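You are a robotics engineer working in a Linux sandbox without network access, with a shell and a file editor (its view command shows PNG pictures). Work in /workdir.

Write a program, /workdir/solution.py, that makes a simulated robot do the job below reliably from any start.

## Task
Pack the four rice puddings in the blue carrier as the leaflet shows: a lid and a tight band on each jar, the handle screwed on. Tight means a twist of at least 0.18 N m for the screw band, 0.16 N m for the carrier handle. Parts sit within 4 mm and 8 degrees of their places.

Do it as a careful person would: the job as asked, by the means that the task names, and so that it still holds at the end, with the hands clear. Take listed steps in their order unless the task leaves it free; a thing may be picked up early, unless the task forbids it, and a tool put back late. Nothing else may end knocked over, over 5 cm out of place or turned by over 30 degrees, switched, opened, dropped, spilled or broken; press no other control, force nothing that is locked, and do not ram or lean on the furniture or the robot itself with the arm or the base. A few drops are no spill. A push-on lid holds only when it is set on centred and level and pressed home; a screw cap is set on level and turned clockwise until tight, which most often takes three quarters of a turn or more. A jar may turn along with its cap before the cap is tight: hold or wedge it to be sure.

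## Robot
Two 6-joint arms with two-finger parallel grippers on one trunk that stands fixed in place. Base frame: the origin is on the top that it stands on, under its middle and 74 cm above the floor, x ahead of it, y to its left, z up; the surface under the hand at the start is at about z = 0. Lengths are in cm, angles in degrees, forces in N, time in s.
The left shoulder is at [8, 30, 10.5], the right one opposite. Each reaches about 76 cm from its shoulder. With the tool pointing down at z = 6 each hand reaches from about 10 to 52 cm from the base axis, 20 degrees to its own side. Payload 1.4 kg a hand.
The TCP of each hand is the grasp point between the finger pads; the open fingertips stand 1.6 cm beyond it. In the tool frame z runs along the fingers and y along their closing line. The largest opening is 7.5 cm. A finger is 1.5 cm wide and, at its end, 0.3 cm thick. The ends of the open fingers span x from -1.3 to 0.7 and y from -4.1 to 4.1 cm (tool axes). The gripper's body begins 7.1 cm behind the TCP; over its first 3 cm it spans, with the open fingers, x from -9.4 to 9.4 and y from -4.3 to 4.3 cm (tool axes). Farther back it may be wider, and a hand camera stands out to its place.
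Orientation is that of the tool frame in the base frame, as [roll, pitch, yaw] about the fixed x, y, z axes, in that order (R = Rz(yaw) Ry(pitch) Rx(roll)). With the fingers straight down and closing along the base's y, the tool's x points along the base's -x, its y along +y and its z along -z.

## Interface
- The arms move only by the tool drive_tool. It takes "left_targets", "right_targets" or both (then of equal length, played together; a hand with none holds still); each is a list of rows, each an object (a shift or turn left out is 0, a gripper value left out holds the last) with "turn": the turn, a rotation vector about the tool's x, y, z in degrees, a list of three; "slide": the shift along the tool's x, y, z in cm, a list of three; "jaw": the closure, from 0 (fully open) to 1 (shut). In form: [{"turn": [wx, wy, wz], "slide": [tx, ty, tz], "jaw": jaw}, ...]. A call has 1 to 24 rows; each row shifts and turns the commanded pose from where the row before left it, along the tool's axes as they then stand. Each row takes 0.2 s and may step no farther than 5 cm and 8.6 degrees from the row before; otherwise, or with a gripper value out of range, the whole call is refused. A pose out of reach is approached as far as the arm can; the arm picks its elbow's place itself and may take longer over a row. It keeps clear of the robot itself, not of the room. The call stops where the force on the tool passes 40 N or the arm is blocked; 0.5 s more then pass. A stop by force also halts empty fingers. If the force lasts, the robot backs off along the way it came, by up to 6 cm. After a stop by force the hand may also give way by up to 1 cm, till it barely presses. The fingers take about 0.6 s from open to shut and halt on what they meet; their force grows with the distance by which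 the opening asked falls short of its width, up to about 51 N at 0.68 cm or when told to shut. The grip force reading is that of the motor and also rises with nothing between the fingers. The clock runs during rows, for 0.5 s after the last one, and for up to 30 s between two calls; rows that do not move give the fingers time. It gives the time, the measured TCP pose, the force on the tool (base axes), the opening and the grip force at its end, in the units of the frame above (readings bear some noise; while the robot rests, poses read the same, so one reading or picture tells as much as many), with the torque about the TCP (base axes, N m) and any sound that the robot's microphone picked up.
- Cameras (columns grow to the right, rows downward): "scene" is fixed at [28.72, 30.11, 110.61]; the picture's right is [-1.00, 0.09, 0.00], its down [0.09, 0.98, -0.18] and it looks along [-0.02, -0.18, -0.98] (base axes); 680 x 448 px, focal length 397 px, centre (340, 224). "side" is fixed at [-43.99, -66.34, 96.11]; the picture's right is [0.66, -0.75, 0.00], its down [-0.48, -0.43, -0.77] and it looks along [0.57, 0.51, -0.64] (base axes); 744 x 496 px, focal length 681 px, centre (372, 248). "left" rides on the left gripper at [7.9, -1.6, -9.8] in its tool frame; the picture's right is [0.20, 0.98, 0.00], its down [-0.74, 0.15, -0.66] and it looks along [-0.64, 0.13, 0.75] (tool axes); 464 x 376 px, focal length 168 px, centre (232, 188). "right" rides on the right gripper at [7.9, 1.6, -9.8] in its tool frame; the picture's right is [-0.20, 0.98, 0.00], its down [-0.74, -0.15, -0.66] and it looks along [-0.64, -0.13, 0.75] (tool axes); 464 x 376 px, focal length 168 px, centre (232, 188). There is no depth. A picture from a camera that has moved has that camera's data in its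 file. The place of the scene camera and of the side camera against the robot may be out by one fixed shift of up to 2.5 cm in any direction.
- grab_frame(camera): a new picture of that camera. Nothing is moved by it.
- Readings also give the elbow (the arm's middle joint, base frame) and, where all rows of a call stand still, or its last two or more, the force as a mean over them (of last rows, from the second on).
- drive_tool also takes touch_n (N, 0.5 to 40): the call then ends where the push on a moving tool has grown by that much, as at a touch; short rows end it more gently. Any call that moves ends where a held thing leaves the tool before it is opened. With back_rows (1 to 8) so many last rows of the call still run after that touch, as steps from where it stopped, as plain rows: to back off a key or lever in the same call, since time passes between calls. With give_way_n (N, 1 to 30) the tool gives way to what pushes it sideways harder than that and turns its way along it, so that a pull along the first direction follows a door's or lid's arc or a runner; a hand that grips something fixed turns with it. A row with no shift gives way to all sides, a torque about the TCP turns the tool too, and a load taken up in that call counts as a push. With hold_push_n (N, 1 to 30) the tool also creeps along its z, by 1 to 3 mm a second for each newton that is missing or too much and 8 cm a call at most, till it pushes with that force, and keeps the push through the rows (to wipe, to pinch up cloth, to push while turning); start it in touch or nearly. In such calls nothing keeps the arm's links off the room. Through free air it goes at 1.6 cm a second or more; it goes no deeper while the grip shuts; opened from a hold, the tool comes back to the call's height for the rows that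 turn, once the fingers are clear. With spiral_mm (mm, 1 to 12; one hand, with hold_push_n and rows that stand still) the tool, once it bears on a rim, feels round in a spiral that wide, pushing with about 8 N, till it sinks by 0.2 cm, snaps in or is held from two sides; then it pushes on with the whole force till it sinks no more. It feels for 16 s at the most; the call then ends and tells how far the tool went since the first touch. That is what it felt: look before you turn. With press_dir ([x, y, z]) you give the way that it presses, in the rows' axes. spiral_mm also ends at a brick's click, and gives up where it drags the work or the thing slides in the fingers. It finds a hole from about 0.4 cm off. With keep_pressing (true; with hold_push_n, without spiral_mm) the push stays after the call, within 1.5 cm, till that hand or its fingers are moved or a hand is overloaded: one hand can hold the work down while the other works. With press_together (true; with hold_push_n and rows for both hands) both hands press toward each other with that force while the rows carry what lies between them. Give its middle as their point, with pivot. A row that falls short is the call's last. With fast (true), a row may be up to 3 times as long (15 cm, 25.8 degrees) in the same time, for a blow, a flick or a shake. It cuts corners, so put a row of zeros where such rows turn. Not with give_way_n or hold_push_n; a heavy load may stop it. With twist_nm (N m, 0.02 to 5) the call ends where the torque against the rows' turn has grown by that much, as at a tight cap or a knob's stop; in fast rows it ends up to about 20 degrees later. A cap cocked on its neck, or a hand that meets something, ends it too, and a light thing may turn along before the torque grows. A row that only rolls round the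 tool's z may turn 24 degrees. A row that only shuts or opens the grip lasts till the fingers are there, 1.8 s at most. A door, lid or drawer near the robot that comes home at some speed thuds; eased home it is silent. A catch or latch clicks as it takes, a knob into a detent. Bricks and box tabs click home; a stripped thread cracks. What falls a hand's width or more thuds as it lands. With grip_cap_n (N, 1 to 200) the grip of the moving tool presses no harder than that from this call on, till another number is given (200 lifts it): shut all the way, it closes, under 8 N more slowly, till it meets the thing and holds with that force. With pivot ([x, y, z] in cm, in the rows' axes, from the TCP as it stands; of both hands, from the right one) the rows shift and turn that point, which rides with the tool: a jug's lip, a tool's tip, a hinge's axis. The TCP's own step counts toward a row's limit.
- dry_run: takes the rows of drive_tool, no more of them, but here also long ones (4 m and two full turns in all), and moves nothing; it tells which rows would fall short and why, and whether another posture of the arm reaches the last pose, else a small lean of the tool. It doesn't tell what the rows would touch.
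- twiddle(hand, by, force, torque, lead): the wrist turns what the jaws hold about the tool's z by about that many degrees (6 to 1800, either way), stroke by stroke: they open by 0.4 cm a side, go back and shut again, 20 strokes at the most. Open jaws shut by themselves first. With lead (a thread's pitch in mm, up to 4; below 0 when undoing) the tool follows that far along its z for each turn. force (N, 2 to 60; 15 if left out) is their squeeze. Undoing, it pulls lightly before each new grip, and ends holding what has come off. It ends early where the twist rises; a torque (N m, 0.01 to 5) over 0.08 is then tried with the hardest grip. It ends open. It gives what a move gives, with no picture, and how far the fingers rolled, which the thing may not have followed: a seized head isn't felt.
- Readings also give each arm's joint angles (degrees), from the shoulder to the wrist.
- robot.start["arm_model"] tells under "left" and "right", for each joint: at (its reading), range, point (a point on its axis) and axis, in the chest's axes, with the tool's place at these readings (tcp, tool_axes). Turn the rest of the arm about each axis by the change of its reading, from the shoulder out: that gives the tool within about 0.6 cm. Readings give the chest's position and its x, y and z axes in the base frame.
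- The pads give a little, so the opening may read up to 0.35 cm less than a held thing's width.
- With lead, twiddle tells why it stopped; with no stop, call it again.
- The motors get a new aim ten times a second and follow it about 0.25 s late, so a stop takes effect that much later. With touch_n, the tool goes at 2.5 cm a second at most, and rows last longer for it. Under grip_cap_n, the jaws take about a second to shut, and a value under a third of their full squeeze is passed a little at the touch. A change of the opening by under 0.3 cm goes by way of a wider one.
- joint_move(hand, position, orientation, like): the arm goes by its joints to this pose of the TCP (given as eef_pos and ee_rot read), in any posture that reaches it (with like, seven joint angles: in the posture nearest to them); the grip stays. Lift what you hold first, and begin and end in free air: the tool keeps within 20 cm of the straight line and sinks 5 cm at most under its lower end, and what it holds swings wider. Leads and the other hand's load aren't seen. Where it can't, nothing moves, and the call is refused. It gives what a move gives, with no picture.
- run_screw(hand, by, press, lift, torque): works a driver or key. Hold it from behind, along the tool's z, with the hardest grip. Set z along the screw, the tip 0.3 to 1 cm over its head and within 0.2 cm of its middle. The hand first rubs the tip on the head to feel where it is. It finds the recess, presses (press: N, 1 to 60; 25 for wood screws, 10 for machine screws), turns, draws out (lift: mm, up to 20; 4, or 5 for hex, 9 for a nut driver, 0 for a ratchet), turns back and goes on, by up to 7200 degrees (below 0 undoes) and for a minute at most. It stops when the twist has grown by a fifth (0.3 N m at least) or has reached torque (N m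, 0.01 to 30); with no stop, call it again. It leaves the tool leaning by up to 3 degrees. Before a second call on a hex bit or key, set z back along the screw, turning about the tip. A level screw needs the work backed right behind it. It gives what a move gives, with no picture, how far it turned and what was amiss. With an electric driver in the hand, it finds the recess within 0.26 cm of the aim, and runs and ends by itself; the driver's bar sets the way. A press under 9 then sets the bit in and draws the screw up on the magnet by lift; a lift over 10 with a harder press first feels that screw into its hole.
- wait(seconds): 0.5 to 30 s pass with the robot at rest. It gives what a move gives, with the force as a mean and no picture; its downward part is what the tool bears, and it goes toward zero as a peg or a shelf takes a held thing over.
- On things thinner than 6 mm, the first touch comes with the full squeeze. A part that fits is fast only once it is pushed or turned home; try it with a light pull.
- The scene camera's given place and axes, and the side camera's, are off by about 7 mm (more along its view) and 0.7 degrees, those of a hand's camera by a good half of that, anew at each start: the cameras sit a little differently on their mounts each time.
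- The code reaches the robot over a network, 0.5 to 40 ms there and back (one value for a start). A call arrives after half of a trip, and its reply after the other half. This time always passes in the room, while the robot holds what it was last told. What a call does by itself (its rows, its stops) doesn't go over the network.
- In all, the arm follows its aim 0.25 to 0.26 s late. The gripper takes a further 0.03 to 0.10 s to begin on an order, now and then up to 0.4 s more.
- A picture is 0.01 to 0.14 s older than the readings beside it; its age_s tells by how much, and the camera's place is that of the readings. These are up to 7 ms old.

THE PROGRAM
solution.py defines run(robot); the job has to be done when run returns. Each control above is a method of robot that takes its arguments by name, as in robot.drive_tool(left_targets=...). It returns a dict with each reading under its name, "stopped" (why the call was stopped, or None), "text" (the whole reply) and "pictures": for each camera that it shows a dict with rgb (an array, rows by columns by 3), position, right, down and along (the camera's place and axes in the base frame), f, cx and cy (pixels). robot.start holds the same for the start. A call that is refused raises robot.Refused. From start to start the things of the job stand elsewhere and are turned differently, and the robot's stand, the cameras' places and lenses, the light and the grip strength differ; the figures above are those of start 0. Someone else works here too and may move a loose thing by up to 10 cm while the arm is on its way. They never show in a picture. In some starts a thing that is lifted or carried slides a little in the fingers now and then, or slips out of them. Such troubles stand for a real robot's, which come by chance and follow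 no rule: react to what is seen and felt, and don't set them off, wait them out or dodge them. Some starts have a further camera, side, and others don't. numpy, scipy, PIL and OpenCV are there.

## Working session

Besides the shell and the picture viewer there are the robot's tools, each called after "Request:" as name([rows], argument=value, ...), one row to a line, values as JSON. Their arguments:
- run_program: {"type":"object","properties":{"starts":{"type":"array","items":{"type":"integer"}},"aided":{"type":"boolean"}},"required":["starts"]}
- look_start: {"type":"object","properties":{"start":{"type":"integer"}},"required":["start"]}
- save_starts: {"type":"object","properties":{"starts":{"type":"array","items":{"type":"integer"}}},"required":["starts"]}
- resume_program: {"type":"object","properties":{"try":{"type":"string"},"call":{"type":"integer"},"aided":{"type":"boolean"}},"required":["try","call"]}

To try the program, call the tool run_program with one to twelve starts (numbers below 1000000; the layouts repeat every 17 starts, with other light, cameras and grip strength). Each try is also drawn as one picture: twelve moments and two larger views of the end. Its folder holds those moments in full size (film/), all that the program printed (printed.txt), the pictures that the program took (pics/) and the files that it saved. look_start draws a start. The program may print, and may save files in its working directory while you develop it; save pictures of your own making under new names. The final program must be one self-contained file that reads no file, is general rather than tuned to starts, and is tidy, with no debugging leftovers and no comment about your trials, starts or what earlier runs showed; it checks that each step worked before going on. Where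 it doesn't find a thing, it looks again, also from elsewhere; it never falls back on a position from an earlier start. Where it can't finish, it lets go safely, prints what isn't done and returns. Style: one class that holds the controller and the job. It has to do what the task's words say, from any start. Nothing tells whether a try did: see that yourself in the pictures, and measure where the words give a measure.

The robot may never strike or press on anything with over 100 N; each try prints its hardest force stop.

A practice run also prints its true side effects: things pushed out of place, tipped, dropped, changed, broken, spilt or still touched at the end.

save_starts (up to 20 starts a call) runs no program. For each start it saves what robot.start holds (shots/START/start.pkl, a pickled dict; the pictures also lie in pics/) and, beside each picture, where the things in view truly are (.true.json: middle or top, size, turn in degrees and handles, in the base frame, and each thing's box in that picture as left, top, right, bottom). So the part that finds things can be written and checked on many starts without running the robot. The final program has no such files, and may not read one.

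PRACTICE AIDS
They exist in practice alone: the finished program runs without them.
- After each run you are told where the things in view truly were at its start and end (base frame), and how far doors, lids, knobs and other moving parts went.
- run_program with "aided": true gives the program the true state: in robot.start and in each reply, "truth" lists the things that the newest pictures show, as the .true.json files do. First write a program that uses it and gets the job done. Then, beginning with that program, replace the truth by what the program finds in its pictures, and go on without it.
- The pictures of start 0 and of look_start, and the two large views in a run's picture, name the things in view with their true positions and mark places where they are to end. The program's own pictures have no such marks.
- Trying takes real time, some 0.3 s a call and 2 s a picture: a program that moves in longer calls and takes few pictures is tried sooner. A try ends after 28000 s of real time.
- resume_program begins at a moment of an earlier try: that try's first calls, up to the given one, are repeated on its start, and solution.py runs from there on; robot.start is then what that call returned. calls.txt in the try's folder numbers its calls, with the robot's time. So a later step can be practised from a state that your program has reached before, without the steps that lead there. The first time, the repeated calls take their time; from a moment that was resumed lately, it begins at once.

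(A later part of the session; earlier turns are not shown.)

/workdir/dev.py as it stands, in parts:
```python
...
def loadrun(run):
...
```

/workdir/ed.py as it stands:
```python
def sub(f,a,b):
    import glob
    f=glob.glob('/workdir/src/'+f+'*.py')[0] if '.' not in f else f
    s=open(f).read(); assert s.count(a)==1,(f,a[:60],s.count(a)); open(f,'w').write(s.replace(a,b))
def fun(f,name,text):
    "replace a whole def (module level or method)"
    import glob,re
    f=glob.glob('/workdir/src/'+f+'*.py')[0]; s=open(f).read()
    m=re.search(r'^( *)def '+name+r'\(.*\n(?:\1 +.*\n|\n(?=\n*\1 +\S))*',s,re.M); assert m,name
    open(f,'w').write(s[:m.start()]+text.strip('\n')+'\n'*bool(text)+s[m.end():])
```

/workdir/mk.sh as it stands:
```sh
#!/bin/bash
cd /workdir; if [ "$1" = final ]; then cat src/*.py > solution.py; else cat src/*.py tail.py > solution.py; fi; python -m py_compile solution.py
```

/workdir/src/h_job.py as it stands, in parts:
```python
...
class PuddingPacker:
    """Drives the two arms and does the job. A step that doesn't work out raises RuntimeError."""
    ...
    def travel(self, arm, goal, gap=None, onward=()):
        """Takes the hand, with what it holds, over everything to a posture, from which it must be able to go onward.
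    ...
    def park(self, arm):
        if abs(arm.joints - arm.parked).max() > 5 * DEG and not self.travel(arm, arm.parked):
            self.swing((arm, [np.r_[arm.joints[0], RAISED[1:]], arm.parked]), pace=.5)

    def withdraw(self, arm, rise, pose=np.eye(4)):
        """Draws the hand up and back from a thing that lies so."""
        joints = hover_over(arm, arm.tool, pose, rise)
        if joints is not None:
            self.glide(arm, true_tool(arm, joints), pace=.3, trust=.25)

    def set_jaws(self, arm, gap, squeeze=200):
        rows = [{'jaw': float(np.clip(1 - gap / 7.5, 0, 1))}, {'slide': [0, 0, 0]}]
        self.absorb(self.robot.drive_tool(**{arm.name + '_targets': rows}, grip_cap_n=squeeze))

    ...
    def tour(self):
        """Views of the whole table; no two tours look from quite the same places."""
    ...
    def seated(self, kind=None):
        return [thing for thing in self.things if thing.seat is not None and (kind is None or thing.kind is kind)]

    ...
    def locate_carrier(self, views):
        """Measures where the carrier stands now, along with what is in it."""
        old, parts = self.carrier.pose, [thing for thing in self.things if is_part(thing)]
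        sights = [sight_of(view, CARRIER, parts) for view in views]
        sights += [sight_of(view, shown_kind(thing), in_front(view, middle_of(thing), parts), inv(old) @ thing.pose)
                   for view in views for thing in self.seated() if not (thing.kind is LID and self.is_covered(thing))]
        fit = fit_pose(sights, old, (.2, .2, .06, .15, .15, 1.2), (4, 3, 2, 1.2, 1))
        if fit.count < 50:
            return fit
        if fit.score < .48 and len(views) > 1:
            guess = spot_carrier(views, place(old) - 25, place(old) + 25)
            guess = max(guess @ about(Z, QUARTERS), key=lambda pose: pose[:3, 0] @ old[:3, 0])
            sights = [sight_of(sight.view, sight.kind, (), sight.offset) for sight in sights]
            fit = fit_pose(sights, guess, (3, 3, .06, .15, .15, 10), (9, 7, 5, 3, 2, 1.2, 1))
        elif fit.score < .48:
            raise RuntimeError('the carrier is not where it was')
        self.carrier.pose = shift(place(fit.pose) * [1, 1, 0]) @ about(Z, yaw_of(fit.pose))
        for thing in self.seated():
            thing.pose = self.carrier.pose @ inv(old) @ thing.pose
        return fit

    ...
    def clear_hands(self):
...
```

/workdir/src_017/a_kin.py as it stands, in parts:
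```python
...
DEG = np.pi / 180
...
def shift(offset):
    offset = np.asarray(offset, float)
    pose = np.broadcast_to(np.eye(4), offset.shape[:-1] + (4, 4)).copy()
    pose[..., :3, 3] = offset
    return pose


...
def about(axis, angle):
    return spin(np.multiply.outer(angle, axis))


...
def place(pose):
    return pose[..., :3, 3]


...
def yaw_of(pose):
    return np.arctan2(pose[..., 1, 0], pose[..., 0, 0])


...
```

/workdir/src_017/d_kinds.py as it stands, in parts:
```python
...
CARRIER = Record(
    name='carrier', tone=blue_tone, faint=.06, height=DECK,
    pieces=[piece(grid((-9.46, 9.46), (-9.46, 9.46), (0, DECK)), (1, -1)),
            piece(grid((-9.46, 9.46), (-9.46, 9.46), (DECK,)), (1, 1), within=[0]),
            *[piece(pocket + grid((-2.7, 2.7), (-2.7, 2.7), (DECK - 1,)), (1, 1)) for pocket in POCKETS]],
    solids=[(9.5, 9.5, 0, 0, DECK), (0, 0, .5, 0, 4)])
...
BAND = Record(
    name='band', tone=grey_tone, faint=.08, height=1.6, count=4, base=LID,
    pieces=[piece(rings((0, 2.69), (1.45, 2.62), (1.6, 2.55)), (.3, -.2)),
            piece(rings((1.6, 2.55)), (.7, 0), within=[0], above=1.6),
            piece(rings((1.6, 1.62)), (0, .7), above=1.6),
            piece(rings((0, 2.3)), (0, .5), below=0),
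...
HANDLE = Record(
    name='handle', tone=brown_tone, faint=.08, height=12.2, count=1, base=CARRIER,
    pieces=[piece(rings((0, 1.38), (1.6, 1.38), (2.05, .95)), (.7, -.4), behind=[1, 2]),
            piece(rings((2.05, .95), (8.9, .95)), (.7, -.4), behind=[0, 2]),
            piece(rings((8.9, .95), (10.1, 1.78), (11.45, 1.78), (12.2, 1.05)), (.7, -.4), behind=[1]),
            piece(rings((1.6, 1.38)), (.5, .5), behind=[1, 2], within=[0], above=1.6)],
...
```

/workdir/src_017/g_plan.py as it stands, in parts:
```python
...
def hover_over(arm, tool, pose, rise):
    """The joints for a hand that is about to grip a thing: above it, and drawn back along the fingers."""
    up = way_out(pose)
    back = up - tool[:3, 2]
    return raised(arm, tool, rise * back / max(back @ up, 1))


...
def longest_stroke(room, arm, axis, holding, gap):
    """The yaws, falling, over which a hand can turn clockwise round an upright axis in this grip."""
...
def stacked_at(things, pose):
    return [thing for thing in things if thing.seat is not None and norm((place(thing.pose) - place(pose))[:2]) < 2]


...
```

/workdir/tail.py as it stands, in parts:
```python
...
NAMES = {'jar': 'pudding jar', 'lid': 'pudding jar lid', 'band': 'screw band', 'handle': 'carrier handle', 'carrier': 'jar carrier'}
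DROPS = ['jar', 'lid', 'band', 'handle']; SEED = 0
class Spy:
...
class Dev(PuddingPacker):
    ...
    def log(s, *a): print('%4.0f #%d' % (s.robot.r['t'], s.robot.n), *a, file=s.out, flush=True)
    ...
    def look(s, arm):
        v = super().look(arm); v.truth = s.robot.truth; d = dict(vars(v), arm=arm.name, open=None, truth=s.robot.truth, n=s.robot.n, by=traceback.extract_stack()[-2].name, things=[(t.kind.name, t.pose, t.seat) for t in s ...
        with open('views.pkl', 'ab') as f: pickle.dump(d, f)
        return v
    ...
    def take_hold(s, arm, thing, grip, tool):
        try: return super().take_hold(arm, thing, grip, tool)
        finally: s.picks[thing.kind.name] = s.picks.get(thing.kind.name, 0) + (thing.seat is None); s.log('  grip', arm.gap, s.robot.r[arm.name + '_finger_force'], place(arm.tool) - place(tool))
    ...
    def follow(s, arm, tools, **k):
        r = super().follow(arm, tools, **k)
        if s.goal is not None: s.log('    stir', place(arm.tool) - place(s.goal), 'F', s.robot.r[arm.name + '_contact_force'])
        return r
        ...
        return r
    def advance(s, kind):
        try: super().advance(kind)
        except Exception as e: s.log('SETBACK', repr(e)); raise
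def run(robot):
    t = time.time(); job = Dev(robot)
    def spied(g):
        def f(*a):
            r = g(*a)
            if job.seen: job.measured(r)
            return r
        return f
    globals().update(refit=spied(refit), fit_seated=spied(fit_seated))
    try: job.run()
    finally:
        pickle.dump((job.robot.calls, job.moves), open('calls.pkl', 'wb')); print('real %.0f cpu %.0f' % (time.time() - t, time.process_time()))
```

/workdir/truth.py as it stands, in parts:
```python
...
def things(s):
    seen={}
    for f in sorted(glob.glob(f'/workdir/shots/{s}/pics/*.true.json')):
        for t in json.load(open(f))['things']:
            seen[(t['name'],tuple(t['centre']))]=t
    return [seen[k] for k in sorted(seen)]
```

```bash
cd /workdir && grep "  carrier" runs/01[4567]_start*/log.txt | sed 's/runs.//; s/.log.txt:/ /' | awk '{print $5, $6, $1, $2, $3}' | sort -n | head -10
cat > t43.py <<'E'
from dev import *
rng=np.random.default_rng(0); S=[]
for run in sys.argv[1:]:
    A,V=loadrun(run)
    for v in [v for v in V if v.by in('approach','screw')]:
        job=PuddingPacker.__new__(PuddingPacker); job.arms=A
        for d in (1.5,3,6,9.2):
            a=rng.uniform(0,6.3) if d<9 else yaw_of(v.things[0].pose)+rng.integers(4)*np.pi/2; M=shift([d*np.cos(a),d*np.sin(a),0])
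            job.things=[Record(kind=t.kind,seat=t.seat,pose=M@t.pose if t.seat is not None or t.kind is CARRIER else t.pose) for t in v.things]; job.carrier=job.things[0]
            sc=[]; g=fit_pose
            def spy(*a,**k): f=g(*a,**k); sc.append(f); return f
            job.locate_carrier.__globals__['fit_pose']=spy
            try: job.locate_carrier([v])
            except RuntimeError: pass
            job.locate_carrier.__globals__['fit_pose']=g
            S.append((d,sc[0].score,sc[0].count,norm(place(sc[0].pose)-place(v.things[0].pose))))
S=np.array(S)
for d in (1.5,3,6,9.2):
    s=S[(S[:,0]==d)&(S[:,3]>.4)]; print(d,len(s),np.percentile(s[:,1],[50,90,97,100]),(s[:,2]<50).sum())
E
python t43.py 015_start17 015_start25 015_start28 015_start20
```

```text
0.48 n312 014_start11 677 #454
0.51 n784 016_start26 1025 #745
0.52 n415 017_start23 302 #206
0.52 n428 016_start31 251 #178
0.53 n411 016_start23 286 #196
0.53 n429 015_start30 181 #135
0.53 n755 015_start29 571 #393
0.54 n613 015_start22 486 #343
0.55 n694 016_start33 577 #415
0.56 n413 014_start6 195 #137
1.5 98 [0.33 0.41 0.42 0.51] 2
3 98 [0.26 0.33 0.38 0.41] 2
6 98 [0.23 0.32 0.36 0.38] 2
9.2 98 [0.4  0.53 0.63 0.72] 2
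```

```bash
cd /workdir && python - <<'E'
from ed import *
sub('h',"fit.score < .48 and len(views) > 1","fit.score < .45 and len(views) > 1")
sub('h',"elif fit.score < .48:","elif fit.score < .45:")
sub('tail.py',"DROPS = ['jar', 'lid', 'band', 'handle']; SEED = 0","DROPS = []; SEED = 0; BREAK = True")
sub('tail.py',"""    def advance(s, kind):""","""    def breakaway(s, thing):
        kind, axis, options = thing.kind, shift(place(thing.pose)), []
        for arm in s.arms:
            room = s.room(arm, *stacked_at(s.things, axis))
            for grip in (grip for grip in kind.grips if grip.final):
                yaws = longest_stroke(room, arm, axis, grip.pose, grip.opening)
                options += [(min(len(yaws), 32) - 3 * grip.cost, arm, grip, yaws[len(yaws) // 2] - 25 * DEG)] if len(yaws) > 12 else []
        _, arm, grip, start = max(options, key=lambda o: o[0]); s.park(arm.other)
        if not s.travel(arm, hover_over(arm, axis @ about(Z, start) @ grip.pose, axis, kind.rise), grip.opening): return
        s.locate_carrier([s.look(arm)]); axis = shift(place(thing.pose))
        s.take_hold(arm, thing, grip, axis @ about(Z, start) @ grip.pose); M = []; L = []; A = np.r_[0:24:2, 24:60:6]
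        for a, b in zip(A, A[1:]):
            s.follow(arm, axis @ about(Z, start + np.linspace(a, b, 50) * DEG) @ grip.pose, pace=.1, trust=0)
            M.append(s.robot.r[arm.name + '_wrist_torque'][2]); L.append(((start + b * DEG - yaw_of(arm.tool @ inv(grip.pose))) / DEG + 180) % 360 - 180)
        s.log('BREAK', kind.name, arm.name, 'Mz', np.array(M), 'lag', np.round(L, 1))
        s.set_jaws(arm, grip.opening, kind.squeeze); s.withdraw(arm, kind.rise)
    def finale(s):
        T = {(t['name'], tuple(np.round(t['centre']))): t for v in s.tour() for t in v.truth or []}
        s.log('END', {k: sorted(t['centre'][2] for t in T.values() if t['name'] == n) for k, n in NAMES.items()})
        for thing in s.seated(HANDLE) + s.seated(BAND)[::2]: s.breakaway(thing)
        s.clear_hands()
    def advance(s, kind):""")
sub('tail.py',"    try: job.run()\n","    try:\n        job.run()\n        if BREAK: job.finale()\n")
E
./mk.sh
```

```text
(no output)
```

Request:
run_program(starts=[35,36,37,38,39,40,41,42,43,44], aided=true)

```text
start 35: the program crashed; ended at 945 s after 625 calls; force stops 0; side effects: none; picture: runs/018_start35/film.png
truly, at the start (base frame, cm): jar carrier middle [40.5, 5.9, 2.0], turned 8.0 degrees; pudding jar middle [35.6, 44.1, 4.3], turned 66.0 degrees; pudding jar lid middle [48.4, -9.5, 1.1], turned -29.0 degrees; pudding jar middle [18.2, 21.3, 3.8], turned 98.0 degrees; pudding jar lid middle [18.4, 0.1, 1.1], turned 30.0 degrees; pudding jar middle [19.9, 32.6, 4.0], turned 55.0 degrees; pudding jar lid middle [39.9, -42.5, 1.1], turned -117.0 degrees; pudding jar middle [51.4, 38.6, 4.0], turned -16.0 degrees; pudding jar lid middle [30.7, -10.4, 1.1], turned 92.0 degrees; screw band middle [46.0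, -26.0, 1.8], turned 90.0 degrees; screw band middle [38.9, -12.2, 1.6], turned 172.0 degrees; screw band middle [54.4, -24.1, 0.8], turned 113.0 degrees; screw band middle [23.4, -34.9, 1.8], turned -115.0 degrees; carrier handle middle [22.2, -10.2, 6.1], turned -152.0 degrees; pudding board middle [35.6, 33.0, 0.5], turned -93.0 degrees; lid board middle [35.5, -26.0, 1.0], turned -90.0 degrees
truly, at the end (base frame, cm): jar carrier middle [40.5, 5.9, 2.0], turned 8.0 degrees; pudding jar middle [45.6, 2.0, 4.3], turned 9.0 degrees; pudding jar lid middle [45.6, 1.9, 8.1], turned -9.0 degrees; pudding jar middle [36.5, 0.6, 4.3], turned 9.0 degrees; pudding jar lid middle [35.3, 9.7, 8.1], turned 60.0 degrees; pudding jar middle [35.3, 9.8, 4.3], turned 7.0 degrees; pudding jar lid middle [36.6, 0.6, 8.1], turned -57.0 degrees; pudding jar middle [44.4, 11.1, 4.3], turned 7.0 degrees; pudding jar lid middle [44.4, 11.0, 8.1], turned 143.0 degrees; screw band middle [45.6, 1.9, 7.4], turned 18.0 degrees; screw band middle [36.5, 0.6, 7.4], turned 36.0 degrees; screw band middle [35.3, 9.8, 7.4], turned 64.0 degrees; screw band middle [44.4, 11.1, 7.4], turned -108.0 degrees; carrier handle middle [40.5, 5.9, 8.9], turned -65.0 degrees; pudding carrier leaflet middle [62.9, 2.7, 13.3], turned -90.0 degrees; napkin middle [34.5, -57.9, 2.1], its own corners [[37.2, -50.3, 0.1], [42.2, -58.4, 0.1], [32.9, -69.1, 0.1], [26.0, -62.7, 0.1]], 27% lying open
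real 1056 cpu 52
Traceback (most recent call last):
  File "solution.py", line 1775, in run
    if BREAK: job.finale()
              ~~~~~~~~~~^^
  File "solution.py", line 1759, in finale
    for thing in s.seated(HANDLE) + s.seated(BAND)[::2]: s.breakaway(thing)
                                                         ~~~~~~~~~~~^^^^^^^
  File "solution.py", line 1747, in breakaway
    _, arm, grip, start = max(options, key=lambda o: o[0]); s.park(arm.other)
                          ~~~^^^^^^^^^^^^^^^^^^^^^^^^^^^^^
ValueError: max() iterable argument is empty

start 36: the program crashed; ended at 973 s after 630 calls; force stops 0; side effects: none; picture: runs/018_start36/film.png
truly, at the start (base frame, cm): jar carrier middle [40.6, 10.7, 2.0], turned -12.0 degrees; pudding jar middle [29.2, 56.4, 4.0], turned -43.0 degrees; pudding jar lid middle [37.9, -9.3, 2.1], turned -112.0 degrees; pudding jar middle [37.1, 29.5, 4.3], turned 57.0 degrees; pudding jar lid middle [17.2, -3.7, 1.1], turned -179.0 degrees; pudding jar middle [25.6, 45.9, 4.3], turned 178.0 degrees; pudding jar lid middle [27.4, -23.9, 2.1], turned 142.0 degrees; pudding jar middle [23.8, 21.2, 3.3], turned 24.0 degrees; pudding jar lid middle [45.5, -16.2, 2.1], turned -25.0 degrees; screw band middle [55.3, -15.5, 0.8], turned -15.0 degrees; screw band middle [31.2, -33.3, 0.8], turned -158.0 degrees; screw band middle [47.5, -24.8, 1.8], turned 118.0 degrees; screw band middle [20.0, 10.9, 0.8], turned 107.0 degrees; carrier handle middle [16.3, -18.5, 6.1], turned -56.0 degrees; pudding board middle [35.5, 42.0, 0.5], turned -90.0 degrees; lid board middle [35.5, -16.0, 1.0], turned -90.0 degrees
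truly, at the end (base frame, cm): jar carrier middle [40.6, 10.7, 2.0], turned -12.0 degrees; pudding jar middle [44.1, 5.3, 4.3], turned -102.0 degrees; pudding jar middle [46.1, 14.1, 4.3], turned 78.0 degrees; pudding jar lid middle [37.1, 16.1, 8.1], turned -134.0 degrees; pudding jar middle [37.1, 16.2, 4.3], turned 80.0 degrees; pudding jar lid middle [46.1, 14.1, 8.1], turned -180.0 degrees; pudding jar middle [35.1, 7.1, 4.3], turned -12.0 degrees; pudding jar lid middle [35.1, 7.1, 8.1], turned 6.0 degrees; screw band middle [44.1, 5.3, 7.4], turned -92.0 degrees; screw band middle [46.1, 14.1, 7.4], turned -122.0 degrees; screw band middle [35.1, 7.1, 7.4], turned 17.0 degrees; screw band middle [37.1, 16.2, 7.4], turned 39.0 degrees; carrier handle middle [40.6, 10.7, 8.9], turned 46.0 degrees; pudding carrier leaflet middle [63.0, 13.0, 13.3], turned -90.0 degrees; napkin middle [34.5, -47.9, 2.1], its own corners [[37.2, -40.3, 0.1], [42.2, -48.4, 0.1], [32.9, -59.1, 0.1], [26.0, -52.7, 0.1]], 27% lying open; daisy pitcher middle [22.5, -59.8, 6.0], turned -90.0 degrees
Looking again: the lid is not where it was.
real 1062 cpu 66
Traceback (most recent call last):
  File "solution.py", line 1775, in run
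    if BREAK: job.finale()
              ~~~~~~~~~~^^
  File "solution.py", line 1759, in finale
    for thing in s.seated(HANDLE) + s.seated(BAND)[::2]: s.breakaway(thing)
                                                         ~~~~~~~~~~~^^^^^^^
  File "solution.py", line 1747, in breakaway
    _, arm, grip, start = max(options, key=lambda o: o[0]); s.park(arm.other)
                          ~~~^^^^^^^^^^^^^^^^^^^^^^^^^^^^^
ValueError: max() iterable argument is empty

start 37: the program crashed; ended at 931 s after 579 calls; force stops 0; side effects: none; picture: runs/018_start37/film.png
truly, at the start (base frame, cm): jar carrier middle [36.7, 3.5, 2.0], turned -97.0 degrees; pudding jar middle [47.2, 31.4, 4.3], turned -89.0 degrees; pudding jar lid middle [39.0, -15.0, 2.1], turned -167.0 degrees; pudding jar middle [28.7, 43.8, 4.3], turned -26.0 degrees; pudding jar lid middle [33.8, -22.3, 2.1], turned 54.0 degrees; pudding jar middle [38.3, 18.7, 4.1], turned 39.0 degrees; pudding jar lid middle [34.6, -31.3, 2.1], turned 69.0 degrees; pudding jar middle [48.6, 43.1, 4.3], turned -42.0 degrees; pudding jar lid middle [21.9, -4.8, 1.1], turned -179.0 degrees; screw band middle [47.8, -27.0, 1.8], turned -171.0 degrees; screw band middle [44.5, -40.0, 1.8], turned 111.0 degrees; screw band middle [26.3, -37.1, 1.8], turned 122.0 degrees; screw band middle [24.7, -26.5, 1.8], turned 86.0 degrees; carrier handle middle [16.3, -18.6, 1.6], turned 175.0 degrees; pudding board middle [34.3, 33.3, 0.5], turned -94.0 degrees; lid board middle [35.1, -27.3, 1.0], turned -94.0 degrees
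truly, at the end (base frame, cm): jar carrier middle [36.7, 3.5, 2.0], turned -97.0 degrees; pudding jar middle [40.7, -1.6, 4.3], turned -96.0 degrees; pudding jar lid middle [41.8, 7.5, 8.1], turned -133.0 degrees; pudding jar middle [31.6, -0.5, 4.3], turned -95.0 degrees; pudding jar lid middle [32.8, 8.7, 8.1], turned 87.0 degrees; pudding jar middle [32.7, 8.7, 4.3], turned 82.0 degrees; pudding jar lid middle [40.7, -1.7, 8.1], turned 107.0 degrees; pudding jar middle [41.8, 7.5, 4.3], turned -98.0 degrees; pudding jar lid middle [31.6, -0.5, 8.1], turned -161.0 degrees; screw band middle [32.7, 8.7, 7.4], turned 108.0 degrees; screw band middle [31.6, -0.5, 7.4], turned 84.0 degrees; screw band middle [40.7, -1.6, 7.4], turned 59.0 degrees; screw band middle [41.8, 7.5, 7.4], turned -22.0 degrees; carrier handle middle [36.7, 3.5, 8.9], turned 82.0 degrees; pudding carrier leaflet middle [63.0, 3.0, 13.3], turned -90.0 degrees; lid board middle [35.1, -27.3, 1.0], turned -94.0 degrees
real 1055 cpu 47
Traceback (most recent call last):
  File "solution.py", line 1775, in run
    if BREAK: job.finale()
              ~~~~~~~~~~^^
  File "solution.py", line 1759, in finale
    for thing in s.seated(HANDLE) + s.seated(BAND)[::2]: s.breakaway(thing)
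                                                         ~~~~~~~~~~~^^^^^^^
  File "solution.py", line 1747, in breakaway
    _, arm, grip, start = max(options, key=lambda o: o[0]); s.park(arm.other)
                          ~~~^^^^^^^^^^^^^^^^^^^^^^^^^^^^^
ValueError: max() iterable argument is empty

start 38: the program crashed; ended at 952 s after 606 calls; force stops 0; side effects: none; picture: runs/018_start38/film.png
truly, at the start (base frame, cm): jar carrier middle [38.8, 16.3, 2.0], turned -80.0 degrees; pudding jar middle [47.7, 35.0, 4.3], turned -110.0 degrees; pudding jar lid middle [42.1, -5.4, 2.1], turned 15.0 degrees; pudding jar middle [20.3, 18.7, 3.3], turned -177.0 degrees; pudding jar lid middle [53.2, -21.5, 1.1], turned -174.0 degrees; pudding jar middle [26.0, 34.9, 4.3], turned 93.0 degrees; pudding jar lid middle [28.8, -30.9, 1.3], turned 34.0 degrees; pudding jar middle [19.9, 26.9, 3.3], turned 30.0 degrees; pudding jar lid middle [17.5, -10.9, 1.1], turned 138.0 degrees; screw band middle [44.2, -27.3, 1.8], turned 83.0 degrees; screw band middle [32.9, -16.4, 1.8], turned -99.0 degrees; screw band middle [17.2, 9.5, 0.8], turned -38.0 degrees; screw band middle [20.7, -1.9, 1.3], turned 36.0 degrees; carrier handle middle [32.6, 1.3, 6.1], turned -140.0 degrees; pudding board middle [37.3, 42.1, 0.5], turned -91.0 degrees; lid board middle [35.5, -16.0, 1.0], turned -90.0 degrees
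truly, at the end (base frame, cm): jar carrier middle [38.8, 16.3, 2.0], turned -80.0 degrees; pudding jar middle [44.1, 12.6, 4.3], turned -77.0 degrees; pudding jar lid middle [44.2, 12.6, 8.1], turned 0.0 degrees; pudding jar middle [42.4, 21.7, 4.3], turned -80.0 degrees; pudding jar lid middle [35.1, 11.0, 8.1], turned -143.0 degrees; pudding jar middle [35.1, 11.0, 4.3], turned 102.0 degrees; pudding jar lid middle [42.4, 21.7, 8.1], turned 107.0 degrees; pudding jar middle [33.4, 20.0, 4.3], turned 102.0 degrees; pudding jar lid middle [33.4, 20.0, 8.1], turned -172.0 degrees; screw band middle [42.4, 21.7, 7.4], turned 40.0 degrees; screw band middle [44.1, 12.6, 7.4], turned -111.0 degrees; screw band middle [35.1, 11.0, 7.4], turned -107.0 degrees; screw band middle [33.4, 20.0, 7.4], turned -16.0 degrees; carrier handle middle [38.8, 16.3, 8.9], turned -63.0 degrees; pudding carrier leaflet middle [63.0, 13.0, 13.3], turned -90.0 degrees; napkin middle [34.5, -47.9, 2.1], its own corners [[37.2, -40.3, 0.1], [42.2, -48.4, 0.1], [32.9, -59.1, 0.1], [26.0, -52.7, 0.1]], 27% lying open
real 1074 cpu 49
Traceback (most recent call last):
  File "solution.py", line 1775, in run
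    if BREAK: job.finale()
              ~~~~~~~~~~^^
  File "solution.py", line 1759, in finale
    for thing in s.seated(HANDLE) + s.seated(BAND)[::2]: s.breakaway(thing)
                                                         ~~~~~~~~~~~^^^^^^^
  File "solution.py", line 1747, in breakaway
    _, arm, grip, start = max(options, key=lambda o: o[0]); s.park(arm.other)
                          ~~~^^^^^^^^^^^^^^^^^^^^^^^^^^^^^
ValueError: max() iterable argument is empty

start 39: the program crashed; ended at 888 s after 553 calls; force stops 0; side effects: none; picture: runs/018_start39/film.png
truly, at the start (base frame, cm): jar carrier middle [41.1, 11.8, 2.0], turned 7.0 degrees; pudding jar middle [36.3, 39.5, 4.3], turned -9.0 degrees; pudding jar lid middle [29.3, -31.3, 1.1], turned -154.0 degrees; pudding jar middle [22.2, 46.9, 4.3], turned 172.0 degrees; pudding jar lid middle [37.2, -4.0, 2.1], turned 61.0 degrees; pudding jar middle [22.0, 38.9, 4.3], turned -123.0 degrees; pudding jar lid middle [15.7, 7.9, 1.1], turned 165.0 degrees; pudding jar middle [17.1, 29.7, 3.9], turned -153.0 degrees; pudding jar lid middle [21.2, -0.2, 1.1], turned 164.0 degrees; screw band middle [55.5, -13.9, 0.8], turned -117.0 degrees; screw band middle [24.9, 9.3, 0.8], turned -164.0 degrees; screw band middle [16.0, -11.7, 0.8], turned -159.0 degrees; screw band middle [34.9, -13.1, 1.8], turned 78.0 degrees; carrier handle middle [27.4, -4.3, 7.1], turned 179.0 degrees; pudding board middle [34.7, 39.0, 0.5], turned -99.0 degrees; lid board middle [35.5, -16.0, 1.0], turned -90.0 degrees
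truly, at the end (base frame, cm): jar carrier middle [41.1, 11.8, 2.0], turned 7.0 degrees; pudding jar middle [46.3, 7.7, 4.3], turned 8.0 degrees; pudding jar lid middle [46.2, 7.8, 8.1], turned -106.0 degrees; pudding jar middle [45.1, 16.9, 4.3], turned 97.0 degrees; pudding jar lid middle [45.0, 16.9, 8.1], turned 89.0 degrees; pudding jar middle [37.1, 6.7, 4.3], turned -85.0 degrees; pudding jar lid middle [37.1, 6.7, 8.1], turned -167.0 degrees; pudding jar middle [35.9, 15.8, 4.3], turned -82.0 degrees; pudding jar lid middle [35.9, 15.8, 8.1], turned -173.0 degrees; screw band middle [46.3, 7.7, 7.4], turned 157.0 degrees; screw band middle [37.1, 6.7, 7.4], turned 100.0 degrees; screw band middle [45.1, 16.9, 7.4], turned 157.0 degrees; screw band middle [35.9, 15.8, 7.4], turned 34.0 degrees; carrier handle middle [41.1, 11.8, 8.9], turned -94.0 degrees; pudding carrier leaflet middle [63.1, 13.4, 13.3], turned -90.0 degrees; napkin middle [34.5, -47.9, 2.1], its own corners [[37.2, -40.3, 0.1], [42.2, -48.4, 0.1], [32.9, -59.1, 0.1], [26.0, -52.7, 0.1]], 27% lying open
real 977 cpu 45
Traceback (most recent call last):
  File "solution.py", line 1775, in run
    if BREAK: job.finale()
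              ~~~~~~~~~~^^
  File "solution.py", line 1759, in finale
    for thing in s.seated(HANDLE) + s.seated(BAND)[::2]: s.breakaway(thing)
                                                         ~~~~~~~~~~~^^^^^^^
  File "solution.py", line 1747, in breakaway
    _, arm, grip, start = max(options, key=lambda o: o[0]); s.park(arm.other)
                          ~~~^^^^^^^^^^^^^^^^^^^^^^^^^^^^^
ValueError: max() iterable argument is empty

start 40: the program crashed; ended at 1136 s after 704 calls; force stops 0; side effects: none; picture: runs/018_start40/film.png
truly, at the start (base frame, cm): jar carrier middle [37.8, -3.8, 2.0], turned 99.0 degrees; pudding jar middle [30.4, 14.0, 4.3], turned -91.0 degrees; pudding jar lid middle [26.7, -48.5, 2.1], turned -15.0 degrees; pudding jar middle [25.1, 37.7, 3.8], turned 54.0 degrees; pudding jar lid middle [35.7, -19.9, 1.1], turned -166.0 degrees; pudding jar middle [37.4, 35.8, 4.3], turned 109.0 degrees; pudding jar lid middle [23.5, -25.6, 2.1], turned 25.0 degrees; pudding jar middle [48.2, 25.2, 4.3], turned 126.0 degrees; pudding jar lid middle [21.6, -8.4, 1.1], turned 100.0 degrees; screw band middle [55.2, -36.3, 0.8], turned 159.0 degrees; screw band middle [38.3, -35.5, 1.8], turned 92.0 degrees; screw band middle [42.9, -50.7, 1.3], turned -170.0 degrees; screw band middle [21.9, -39.0, 1.8], turned 161.0 degrees; carrier handle middle [33.1, -48.4, 7.1], turned 16.0 degrees; pudding board middle [34.7, 22.9, 0.5], turned -84.0 degrees; napkin middle [34.5, -67.9, 2.1], its own corners [[37.2, -60.3, 0.1], [42.2, -68.4, 0.1], [32.9, -79.1, 0.1], [26.0, -72.7, 0.1]], 27% lying open
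truly, at the end (base frame, cm): jar carrier middle [37.8, -3.8, 2.0], turned 99.0 degrees; pudding jar middle [41.7, 1.5, 4.3], turned -170.0 degrees; pudding jar lid middle [41.7, 1.5, 8.1], turned 9.0 degrees; pudding jar middle [32.6, 0.0, 4.3], turned -79.0 degrees; pudding jar lid middle [32.6, 0.0, 8.1], turned -134.0 degrees; pudding jar middle [34.0, -9.1, 4.3], turned 11.0 degrees; pudding jar lid middle [43.1, -7.7, 8.1], turned 93.0 degrees; pudding jar middle [43.1, -7.7, 4.3], turned 9.0 degrees; pudding jar lid middle [34.1, -9.1, 8.1], turned 82.0 degrees; screw band middle [41.7, 1.5, 7.4], turned 75.0 degrees; screw band middle [43.1, -7.7, 7.4], turned 40.0 degrees; screw band middle [34.0, -9.1, 7.4], turned -167.0 degrees; screw band middle [32.6, 0.0, 7.4], turned 149.0 degrees; carrier handle middle [37.8, -3.8, 8.9], turned 145.0 degrees; pudding board middle [34.7, 22.9, 0.5], turned -84.0 degrees; pudding carrier leaflet middle [63.0, -0.6, 13.3], turned -88.0 degrees
Looking again: the band does not go into its place.
real 1301 cpu 71
Traceback (most recent call last):
  File "solution.py", line 1775, in run
    if BREAK: job.finale()
              ~~~~~~~~~~^^
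  File "solution.py", line 1759, in finale
    for thing in s.seated(HANDLE) + s.seated(BAND)[::2]: s.breakaway(thing)
                                                         ~~~~~~~~~~~^^^^^^^
  File "solution.py", line 1747, in breakaway
    _, arm, grip, start = max(options, key=lambda o: o[0]); s.park(arm.other)
                          ~~~^^^^^^^^^^^^^^^^^^^^^^^^^^^^^
ValueError: max() iterable argument is empty

start 41: the program crashed; ended at 950 s after 607 calls; force stops 0; side effects: none; picture: runs/018_start41/film.png
truly, at the start (base frame, cm): jar carrier middle [38.2, 21.4, 2.0], turned -62.0 degrees; pudding jar middle [22.8, 64.6, 4.3], turned 39.0 degrees; pudding jar lid middle [34.8, -21.4, 1.1], turned 101.0 degrees; pudding jar middle [21.0, 50.7, 4.3], turned 118.0 degrees; pudding jar lid middle [47.9, -11.1, 2.1], turned 71.0 degrees; pudding jar middle [37.2, 49.7, 4.3], turned 32.0 degrees; pudding jar lid middle [20.9, 19.5, 1.1], turned 27.0 degrees; pudding jar middle [15.7, 43.4, 3.8], turned -25.0 degrees; pudding jar lid middle [42.7, -20.0, 1.7], turned -128.0 degrees; screw band middle [26.9, -18.9, 1.8], turned 168.0 degrees; screw band middle [16.5, -3.9, 0.8], turned 110.0 degrees; screw band middle [20.5, 10.9, 0.8], turned -110.0 degrees; screw band middle [19.1, -13.4, 1.3], turned -95.0 degrees; carrier handle middle [37.6, -10.9, 7.1], turned 5.0 degrees; napkin middle [34.5, -37.9, 2.1], its own corners [[37.2, -30.3, 0.1], [42.2, -38.4, 0.1], [32.9, -49.1, 0.1], [26.0, -42.7, 0.1]], 27% lying open; pudding carrier leaflet middle [62.9, 20.7, 13.3], turned -91.0 degrees
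truly, at the end (base frame, cm): jar carrier middle [38.2, 21.4, 2.0], turned -62.0 degrees; pudding jar middle [40.0, 27.6, 4.3], turned 29.0 degrees; pudding jar lid middle [36.3, 15.2, 8.1], turned 130.0 degrees; pudding jar middle [36.3, 15.2, 4.3], turned 28.0 degrees; pudding jar lid middle [44.4, 19.4, 8.1], turned 110.0 degrees; pudding jar middle [44.4, 19.4, 4.3], turned 29.0 degrees; pudding jar lid middle [40.1, 27.6, 8.1], turned 104.0 degrees; pudding jar middle [31.9, 23.3, 4.3], turned -152.0 degrees; pudding jar lid middle [32.0, 23.3, 8.1], turned -103.0 degrees; screw band middle [36.3, 15.2, 7.4], turned 106.0 degrees; screw band middle [31.9, 23.3, 7.4], turned 66.0 degrees; screw band middle [44.4, 19.4, 7.4], turned -171.0 degrees; screw band middle [40.0, 27.6, 7.4], turned -131.0 degrees; carrier handle middle [38.2, 21.4, 8.9], turned 94.0 degrees; daisy pitcher middle [22.5, -49.8, 6.0], turned -90.0 degrees; napkin middle [34.5, -37.9, 2.1], its own corners [[37.2, -30.3, 0.1], [42.2, -38.4, 0.1], [32.9, -49.1, 0.1], [26.0, -42.7, 0.1]], 27% lying open
truly, parts that move: left lid clip turns from 0 (shut) to 70 (open) degrees: 70 at the start, 70 to 70 on the way, 70 at the end
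Looking again: the lid is not where it was.
real 1090 cpu 66
Traceback (most recent call last):
  File "solution.py", line 1775, in run
    if BREAK: job.finale()
              ~~~~~~~~~~^^
  File "solution.py", line 1759, in finale
    for thing in s.seated(HANDLE) + s.seated(BAND)[::2]: s.breakaway(thing)
                                                         ~~~~~~~~~~~^^^^^^^
  File "solution.py", line 1747, in breakaway
    _, arm, grip, start = max(options, key=lambda o: o[0]); s.park(arm.other)
                          ~~~^^^^^^^^^^^^^^^^^^^^^^^^^^^^^
ValueError: max() iterable argument is empty

start 42: the program ran to its end; ended at 1031 s after 650 calls; force stops 0; side effects: none; picture: runs/018_start42/film.png
truly, at the start (base frame, cm): jar carrier middle [22.8, 13.6, 2.0], turned 91.0 degrees; pudding jar middle [14.4, 32.9, 3.9], turned 106.0 degrees; pudding jar lid middle [35.5, -22.7, 2.1], turned 115.0 degrees; pudding jar middle [30.8, 33.6, 4.3], turned 148.0 degrees; pudding jar lid middle [42.6, -28.3, 2.1], turned -111.0 degrees; pudding jar middle [16.8, 52.9, 4.3], turned 101.0 degrees; pudding jar lid middle [38.3, -2.0, 1.7], turned 0.0 degrees; pudding jar middle [39.0, 22.4, 3.3], turned 144.0 degrees; pudding jar lid middle [29.6, -13.7, 2.1], turned 169.0 degrees; screw band middle [48.6, -13.5, 0.8], turned -19.0 degrees; screw band middle [37.5, 4.5, 0.8], turned 12.0 degrees; screw band middle [22.4, -30.6, 1.4], turned -180.0 degrees; screw band middle [11.6, -8.1, 0.8], turned 153.0 degrees; carrier handle middle [35.3, -37.6, 1.7], turned -180.0 degrees; pudding board middle [30.5, 42.0, 0.5], turned -90.0 degrees; lid board middle [30.5, -16.0, 1.0], turned -90.0 degrees
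truly, at the end (base frame, cm): jar carrier middle [22.8, 13.6, 2.0], turned 91.0 degrees; pudding jar middle [18.0, 18.1, 4.3], turned -178.0 degrees; pudding jar lid middle [18.0, 18.2, 8.1], turned -172.0 degrees; pudding jar middle [27.3, 18.3, 4.3], turned -176.0 degrees; pudding jar lid middle [27.4, 9.0, 8.1], turned -46.0 degrees; pudding jar middle [27.4, 9.1, 4.3], turned 2.0 degrees; pudding jar lid middle [27.3, 18.3, 8.1], turned 58.0 degrees; pudding jar middle [18.2, 9.0, 4.3], turned 93.0 degrees; pudding jar lid middle [18.2, 8.9, 8.1], turned -144.0 degrees; screw band middle [18.0, 18.1, 7.4], turned -76.0 degrees; screw band middle [27.3, 18.3, 7.4], turned 6.0 degrees; screw band middle [18.2, 9.0, 7.4], turned -89.0 degrees; screw band middle [27.4, 9.1, 7.4], turned 95.0 degrees; carrier handle middle [22.8, 13.6, 8.9], turned 82.0 degrees; napkin middle [29.5, -48.1, 1.9], its own corners [[32.5, -40.0, 0.1], [37.3, -48.4, 0.1], [27.9, -59.1, 0.1], [21.0, -52.7, 0.1]], 26% lying open; pudding board middle [30.5, 42.0, 0.5], turned -90.0 degrees
real 1169 cpu 60

start 43: the program crashed; ended at 995 s after 652 calls; force stops 0; side effects: none; picture: runs/018_start43/film.png
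truly, at the start (base frame, cm): jar carrier middle [34.4, 5.4, 2.0], turned -86.0 degrees; pudding jar middle [47.5, 44.3, 4.3], turned -101.0 degrees; pudding jar lid middle [47.4, -12.7, 2.1], turned -54.0 degrees; pudding jar middle [38.4, 49.4, 4.3], turned 70.0 degrees; pudding jar lid middle [17.4, -9.4, 1.1], turned -145.0 degrees; pudding jar middle [22.4, 29.4, 4.3], turned 84.0 degrees; pudding jar lid middle [38.7, -10.2, 2.1], turned 24.0 degrees; pudding jar middle [42.0, 24.1, 4.3], turned -19.0 degrees; pudding jar lid middle [17.2, -1.9, 1.1], turned 5.0 degrees; screw band middle [15.6, -21.9, 0.8], turned 58.0 degrees; screw band middle [37.5, -23.5, 1.8], turned 75.0 degrees; screw band middle [24.0, -29.0, 1.8], turned 64.0 degrees; screw band middle [46.4, -30.8, 1.8], turned -64.0 degrees; carrier handle middle [49.9, -4.8, 6.1], turned -98.0 degrees; pudding board middle [35.5, 37.0, 0.5], turned -90.0 degrees; lid board middle [35.5, -21.0, 1.0], turned -90.0 degrees
truly, at the end (base frame, cm): jar carrier middle [34.4, 5.4, 2.0], turned -86.0 degrees; pudding jar middle [30.1, 0.5, 4.3], turned -86.0 degrees; pudding jar lid middle [29.5, 9.6, 8.1], turned -64.0 degrees; pudding jar middle [38.6, 10.3, 4.3], turned 6.0 degrees; pudding jar lid middle [30.1, 0.4, 8.1], turned -122.0 degrees; pudding jar middle [29.5, 9.7, 4.3], turned 3.0 degrees; pudding jar lid middle [39.3, 1.1, 8.1], turned 40.0 degrees; pudding jar middle [39.3, 1.2, 4.3], turned 5.0 degrees; pudding jar lid middle [38.7, 10.4, 8.1], turned 33.0 degrees; screw band middle [38.6, 10.3, 7.4], turned 29.0 degrees; screw band middle [39.3, 1.2, 7.4], turned -78.0 degrees; screw band middle [29.5, 9.7, 7.4], turned -19.0 degrees; screw band middle [30.1, 0.5, 7.4], turned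 -117.0 degrees; carrier handle middle [34.4, 5.4, 8.9], turned -20.0 degrees; pudding carrier leaflet middle [63.0, 10.4, 13.3], turned -90.0 degrees; napkin middle [34.5, -52.9, 2.1], its own corners [[37.2, -45.3, 0.1], [42.2, -53.4, 0.1], [32.9, -64.1, 0.1], [26.0, -57.7, 0.1]], 27% lying open
Looking again: the lid is not where it was.
real 1142 cpu 64
Traceback (most recent call last):
  File "solution.py", line 1775, in run
    if BREAK: job.finale()
              ~~~~~~~~~~^^
  File "solution.py", line 1759, in finale
    for thing in s.seated(HANDLE) + s.seated(BAND)[::2]: s.breakaway(thing)
                                                         ~~~~~~~~~~~^^^^^^^
  File "solution.py", line 1747, in breakaway
    _, arm, grip, start = max(options, key=lambda o: o[0]); s.park(arm.other)
                          ~~~^^^^^^^^^^^^^^^^^^^^^^^^^^^^^
ValueError: max() iterable argument is empty

start 44: the program crashed; ended at 1050 s after 643 calls; force stops 0; side effects: none; picture: runs/018_start44/film.png
truly, at the start (base frame, cm): jar carrier middle [35.2, 6.1, 2.0], turned -83.0 degrees; pudding jar middle [36.7, 27.4, 4.3], turned 161.0 degrees; pudding jar lid middle [54.8, -27.4, 1.1], turned 149.0 degrees; pudding jar middle [28.7, 45.3, 4.3], turned -107.0 degrees; pudding jar lid middle [43.5, -13.2, 2.1], turned -55.0 degrees; pudding jar middle [17.8, 9.8, 3.3], turned 73.0 degrees; pudding jar lid middle [25.6, -17.1, 2.1], turned -69.0 degrees; pudding jar middle [26.5, 30.7, 4.3], turned 47.0 degrees; pudding jar lid middle [18.5, -24.9, 1.1], turned 82.0 degrees; screw band middle [29.3, -36.6, 1.8], turned -85.0 degrees; screw band middle [46.1, -21.5, 1.8], turned 8.0 degrees; screw band middle [43.1, -33.2, 1.8], turned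 78.0 degrees; screw band middle [17.4, -14.9, 0.8], turned -148.0 degrees; carrier handle middle [33.5, -43.1, 6.1], turned -155.0 degrees; lid board middle [35.5, -26.0, 1.0], turned -90.0 degrees; pudding board middle [35.7, 34.1, 0.5], turned -84.0 degrees
truly, at the end (base frame, cm): jar carrier middle [35.2, 6.1, 2.0], turned -83.0 degrees; pudding jar middle [31.2, 1.0, 4.3], turned 100.0 degrees; pudding jar lid middle [40.3, 2.2, 8.1], turned 180.0 degrees; pudding jar middle [39.1, 11.3, 4.3], turned -172.0 degrees; pudding jar lid middle [29.9, 10.2, 8.1], turned -32.0 degrees; pudding jar middle [40.3, 2.2, 4.3], turned 7.0 degrees; pudding jar lid middle [31.1, 1.0, 8.1], turned -42.0 degrees; pudding jar middle [29.9, 10.1, 4.3], turned 98.0 degrees; pudding jar lid middle [39.0, 11.3, 8.1], turned 143.0 degrees; screw band middle [39.1, 11.3, 7.4], turned -108.0 degrees; screw band middle [31.2, 1.0, 7.4], turned -11.0 degrees; screw band middle [29.9, 10.1, 7.4], turned 34.0 degrees; screw band middle [40.3, 2.2, 7.4], turned 119.0 degrees; carrier handle middle [35.2, 6.1, 8.9], turned -21.0 degrees; lid board middle [35.5, -26.0, 1.0], turned -90.0 degrees; pudding carrier leaflet middle [63.0, 3.0, 13.3], turned -90.0 degrees
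Looking again: the jar is not where it was.
real 1153 cpu 80
Traceback (most recent call last):
  File "solution.py", line 1775, in run
    if BREAK: job.finale()
              ~~~~~~~~~~^^
  File "solution.py", line 1759, in finale
    for thing in s.seated(HANDLE) + s.seated(BAND)[::2]: s.breakaway(thing)
                                                         ~~~~~~~~~~~^^^^^^^
  File "solution.py", line 1747, in breakaway
    _, arm, grip, start = max(options, key=lambda o: o[0]); s.park(arm.other)
                          ~~~^^^^^^^^^^^^^^^^^^^^^^^^^^^^^
ValueError: max() iterable argument is empty
```

```bash
cd /workdir; grep -H "BREAK" runs/018_start*/log.txt | sed 's/runs.018_start//; s/.log.txt:/ /; s/  */ /g' | cut -c1-260; grep -B1 "not where" runs/018_start*/log.txt | sed 's/runs.018_start//; s/.log.txt/ /; s/  */ /g' | cut -c1-160
```

```text
35 943 #623 BREAK handle left Mz [-0.22 -0.29 -0.3 -0.26 -0.24 -0.21 -0.17 -0.21 -0.14 -0.17 -0.1 -0.09 -0.06 -0.05 -0.11 -0.04 -0.07] lag [1.8 1.9 2.1 1.6 1.7 1.8 1.4 1.4 1.1 1.2 1.1 1. 1. 0.6 0.8 0.4 0.5]
36 970 #628 BREAK handle left Mz [-0.24 -0.3 -0.26 -0.26 -0.26 -0.23 -0.21 -0.2 -0.21 -0.16 -0.1 -0.1 -0.07 -0.07 -0.01 -0.05 -0.06] lag [ 1.5 1.7 1.4 1.5 1.6 1. 1.3 1.2 0.8 0.7 0.7 0.2 0.2 0.1 -0.2 0.2 0.1]
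37 928 #577 BREAK handle left Mz [-0.27 -0.28 -0.25 -0.24 -0.24 -0.2 -0.21 -0.12 -0.12 -0.11 -0.08 -0.09 -0.04 -0.05 -0.01 -0.09 -0.01] lag [1.3 1.7 1.5 1.3 1.3 1.3 1.1 1. 0.7 0.7 0.7 0.5 0.3 0.4 0.6 0.3 0.2]
38 912 #580 BREAK handle left Mz [-0.33 -0.3 -0.27 -0.25 -0.21 -0.19 -0.2 -0.25 -0.15 -0.11 -0.1 -0.09 -0.05 -0.06 -0.01 -0.05 -0.05] lag [1.5 1.4 1.9 1.9 1.8 1.8 1.3 1.4 1.3 1.4 1.1 0.9 0.8 0.5 0.6 0.9 0.8]
38 950 #604 BREAK band left Mz [ 0. -0.19 -0.35 -0.37 -0.32 -0.23 -0.32 -0.6 -0.52 -0.15 -0.1 -0.06 -0.08 -0.06 -0.07 -0.07 -0.04] lag [1.1 1.9 3.6 3.6 3.1 2.1 2.9 4.5 3.9 1.7 1.3 0.9 1. 1. 1.3 1. 1.1]
39 885 #551 BREAK handle left Mz [-0.2 -0.24 -0.29 -0.26 -0.24 -0.21 -0.2 -0.19 -0.18 -0.17 -0.11 -0.12 -0.07 -0.07 -0.03 -0.11 -0.08] lag [1.7 1.8 2.3 2.1 2.3 1.9 1.5 1.6 1.5 1.1 1.3 0.8 0.8 0.6 0.6 0.4 0.4]
40 1095 #676 BREAK handle right Mz [-0.25 -0.24 -0.33 -0.28 -0.32 -0.27 -0.25 -0.14 -0.12 -0.16 -0.14 -0.07 -0.05 -0.04 -0.05 -0.08 -0.05] lag [ 1.6 1. 1.5 1.3 1.4 0.9 1.1 0.5 0.8 0.8 0.6 0.5 -0.1 0.1 0.2 0.4 0.2]
40 1134 #702 BREAK band right Mz [-0.1 -0.14 -0.34 -0.56 -0.17 -0.09 -0.06 -0.06 -0.06 -0.06 -0.07 -0.06 -0.1 -0.04 -0.06 -0.02 -0.02] lag [1.1 1.6 2.8 3.8 1.9 1.5 0.9 0.9 0.8 0.7 1.1 0.8 1. 0.7 0.8 0.9 0.8]
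41 947 #605 BREAK handle left Mz [-0.32 -0.36 -0.35 -0.29 -0.23 -0.19 -0.21 -0.14 -0.21 -0.1 -0.12 -0.12 -0.03 -0.09 -0.06 -0.06 -0.12] lag [1.7 1.7 1.9 2.1 1.9 1.8 1.8 1.4 0.9 0.5 0.5 0.5 0.2 0.2 0.2 0.2 0.4]
42 943 #595 BREAK handle left Mz [-0.24 -0.35 -0.23 -0.26 -0.29 -0.26 -0.33 -0.23 -0.14 -0.13 -0.12 -0.12 -0.08 -0.07 -0.01 -0.07 -0.02] lag [1.2 1.5 1.9 1.3 1.8 2. 1.8 1.4 1.2 0.8 1.2 1.2 0.4 0.9 0.8 0.5 1.1]
42 979 #619 BREAK band left Mz [-0.1 -0.22 -0.41 -0.3 -0.18 -0.04 -0.07 -0.07 -0.06 -0.06 -0.07 -0.07 -0.04 -0.08 -0.08 -0.07 -0.06] lag [1.1 2.2 3.7 2.6 1.5 0.8 1.1 0.8 0.8 1. 0.8 1. 0.7 0.7 1.2 0.9 1.1]
42 1022 #645 BREAK band left Mz [-0.03 -0.18 -0.37 -0.38 -0.21 -0.11 -0.04 -0.08 -0.04 -0.09 -0.05 -0.1 -0.07 -0.03 -0.01 -0.06 -0.1 ] lag [1.2 1.9 3.4 3.5 2. 1.6 1. 1.2 1.4 1.1 1.4 1.4 1.3 1.6 1.4 1.3 1.2]
43 956 #626 BREAK handle left Mz [-0.24 -0.3 -0.33 -0.28 -0.29 -0.21 -0.2 -0.19 -0.15 -0.08 -0.1 -0.1 -0.04 -0.05 -0.08 -0.09 -0.09] lag [1.6 1.8 1.6 1.9 1.5 1.5 1.3 1.3 1.1 1.4 1.4 0.8 0.6 1.1 1.4 1.3 1. ]
43 993 #650 BREAK band left Mz [-0.06 -0.23 -0.27 -0.26 -0.11 -0.18 -0.29 -0.43 -0.27 -0.14 -0.03 -0.01 -0.01 -0.04 -0.03 -0.05 -0.09] lag [0.9 2.1 2.5 2. 1.2 2. 2.9 3.9 2.6 1.7 1.3 0.8 0.9 0.8 0.9 0.6 0.7]
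44 1007 #617 BREAK handle left Mz [-0.26 -0.27 -0.27 -0.28 -0.23 -0.24 -0.3 -0.2 -0.19 -0.13 -0.12 -0.08 -0.08 -0.01 -0.07 -0.1 -0.05] lag [1.8 2. 2. 2. 1.6 1.8 1.7 1.4 1.4 1.1 1.2 0.8 0.6 0.5 0.7 0.4 0.5]
44 1047 #641 BREAK band left Mz [-0.07 -0.21 -0.25 -0.19 -0.25 -0.27 -0.45 -0.24 -0.18 -0.1 -0.05 -0.05 -0.1 -0.07 -0.02 -0.02 -0.05] lag [1.1 1.4 2.2 1.9 2.6 2.4 3.6 2.9 2.4 1.3 1.2 1. 1.3 1.4 1.3 1.3 1.1]
36 - 305 #230 measure lid 0.04 n78 [-0.36 -0.18 0. ] tilt 0.0 TRUE d[ 2.81 4.7 -0.03] z2.1 tilt 0 yaw 148.0
36 : 305 #230 SETBACK RuntimeError('the lid is not where it was')
--
41 - 336 #249 measure lid 0.04 n88 [ 0.12 -0.45 -0. ] tilt 0.0 TRUE d[1.77 5.57 0. ] z1.1 tilt 0 yaw -41.0
41 : 336 #249 SETBACK RuntimeError('the lid is not where it was')
--
43 - 267 #205 measure lid 0.08 n86 [-0.91 -0.5 -0.01] tilt 0.0 TRUE d[-3.73 -1.7 0. ] z2.1 tilt 0 yaw 24.0
43 : 267 #205 SETBACK RuntimeError('the lid is not where it was')
--
44 - 155 #107 measure jar 0.33 n259 [ 1.06 -0.13 0.01] tilt 0.0 TRUE d[1.66 6.84 0.02] z4.3 tilt 0 yaw 170.0
44 : 155 #107 SETBACK RuntimeError('the jar is not where it was')
```

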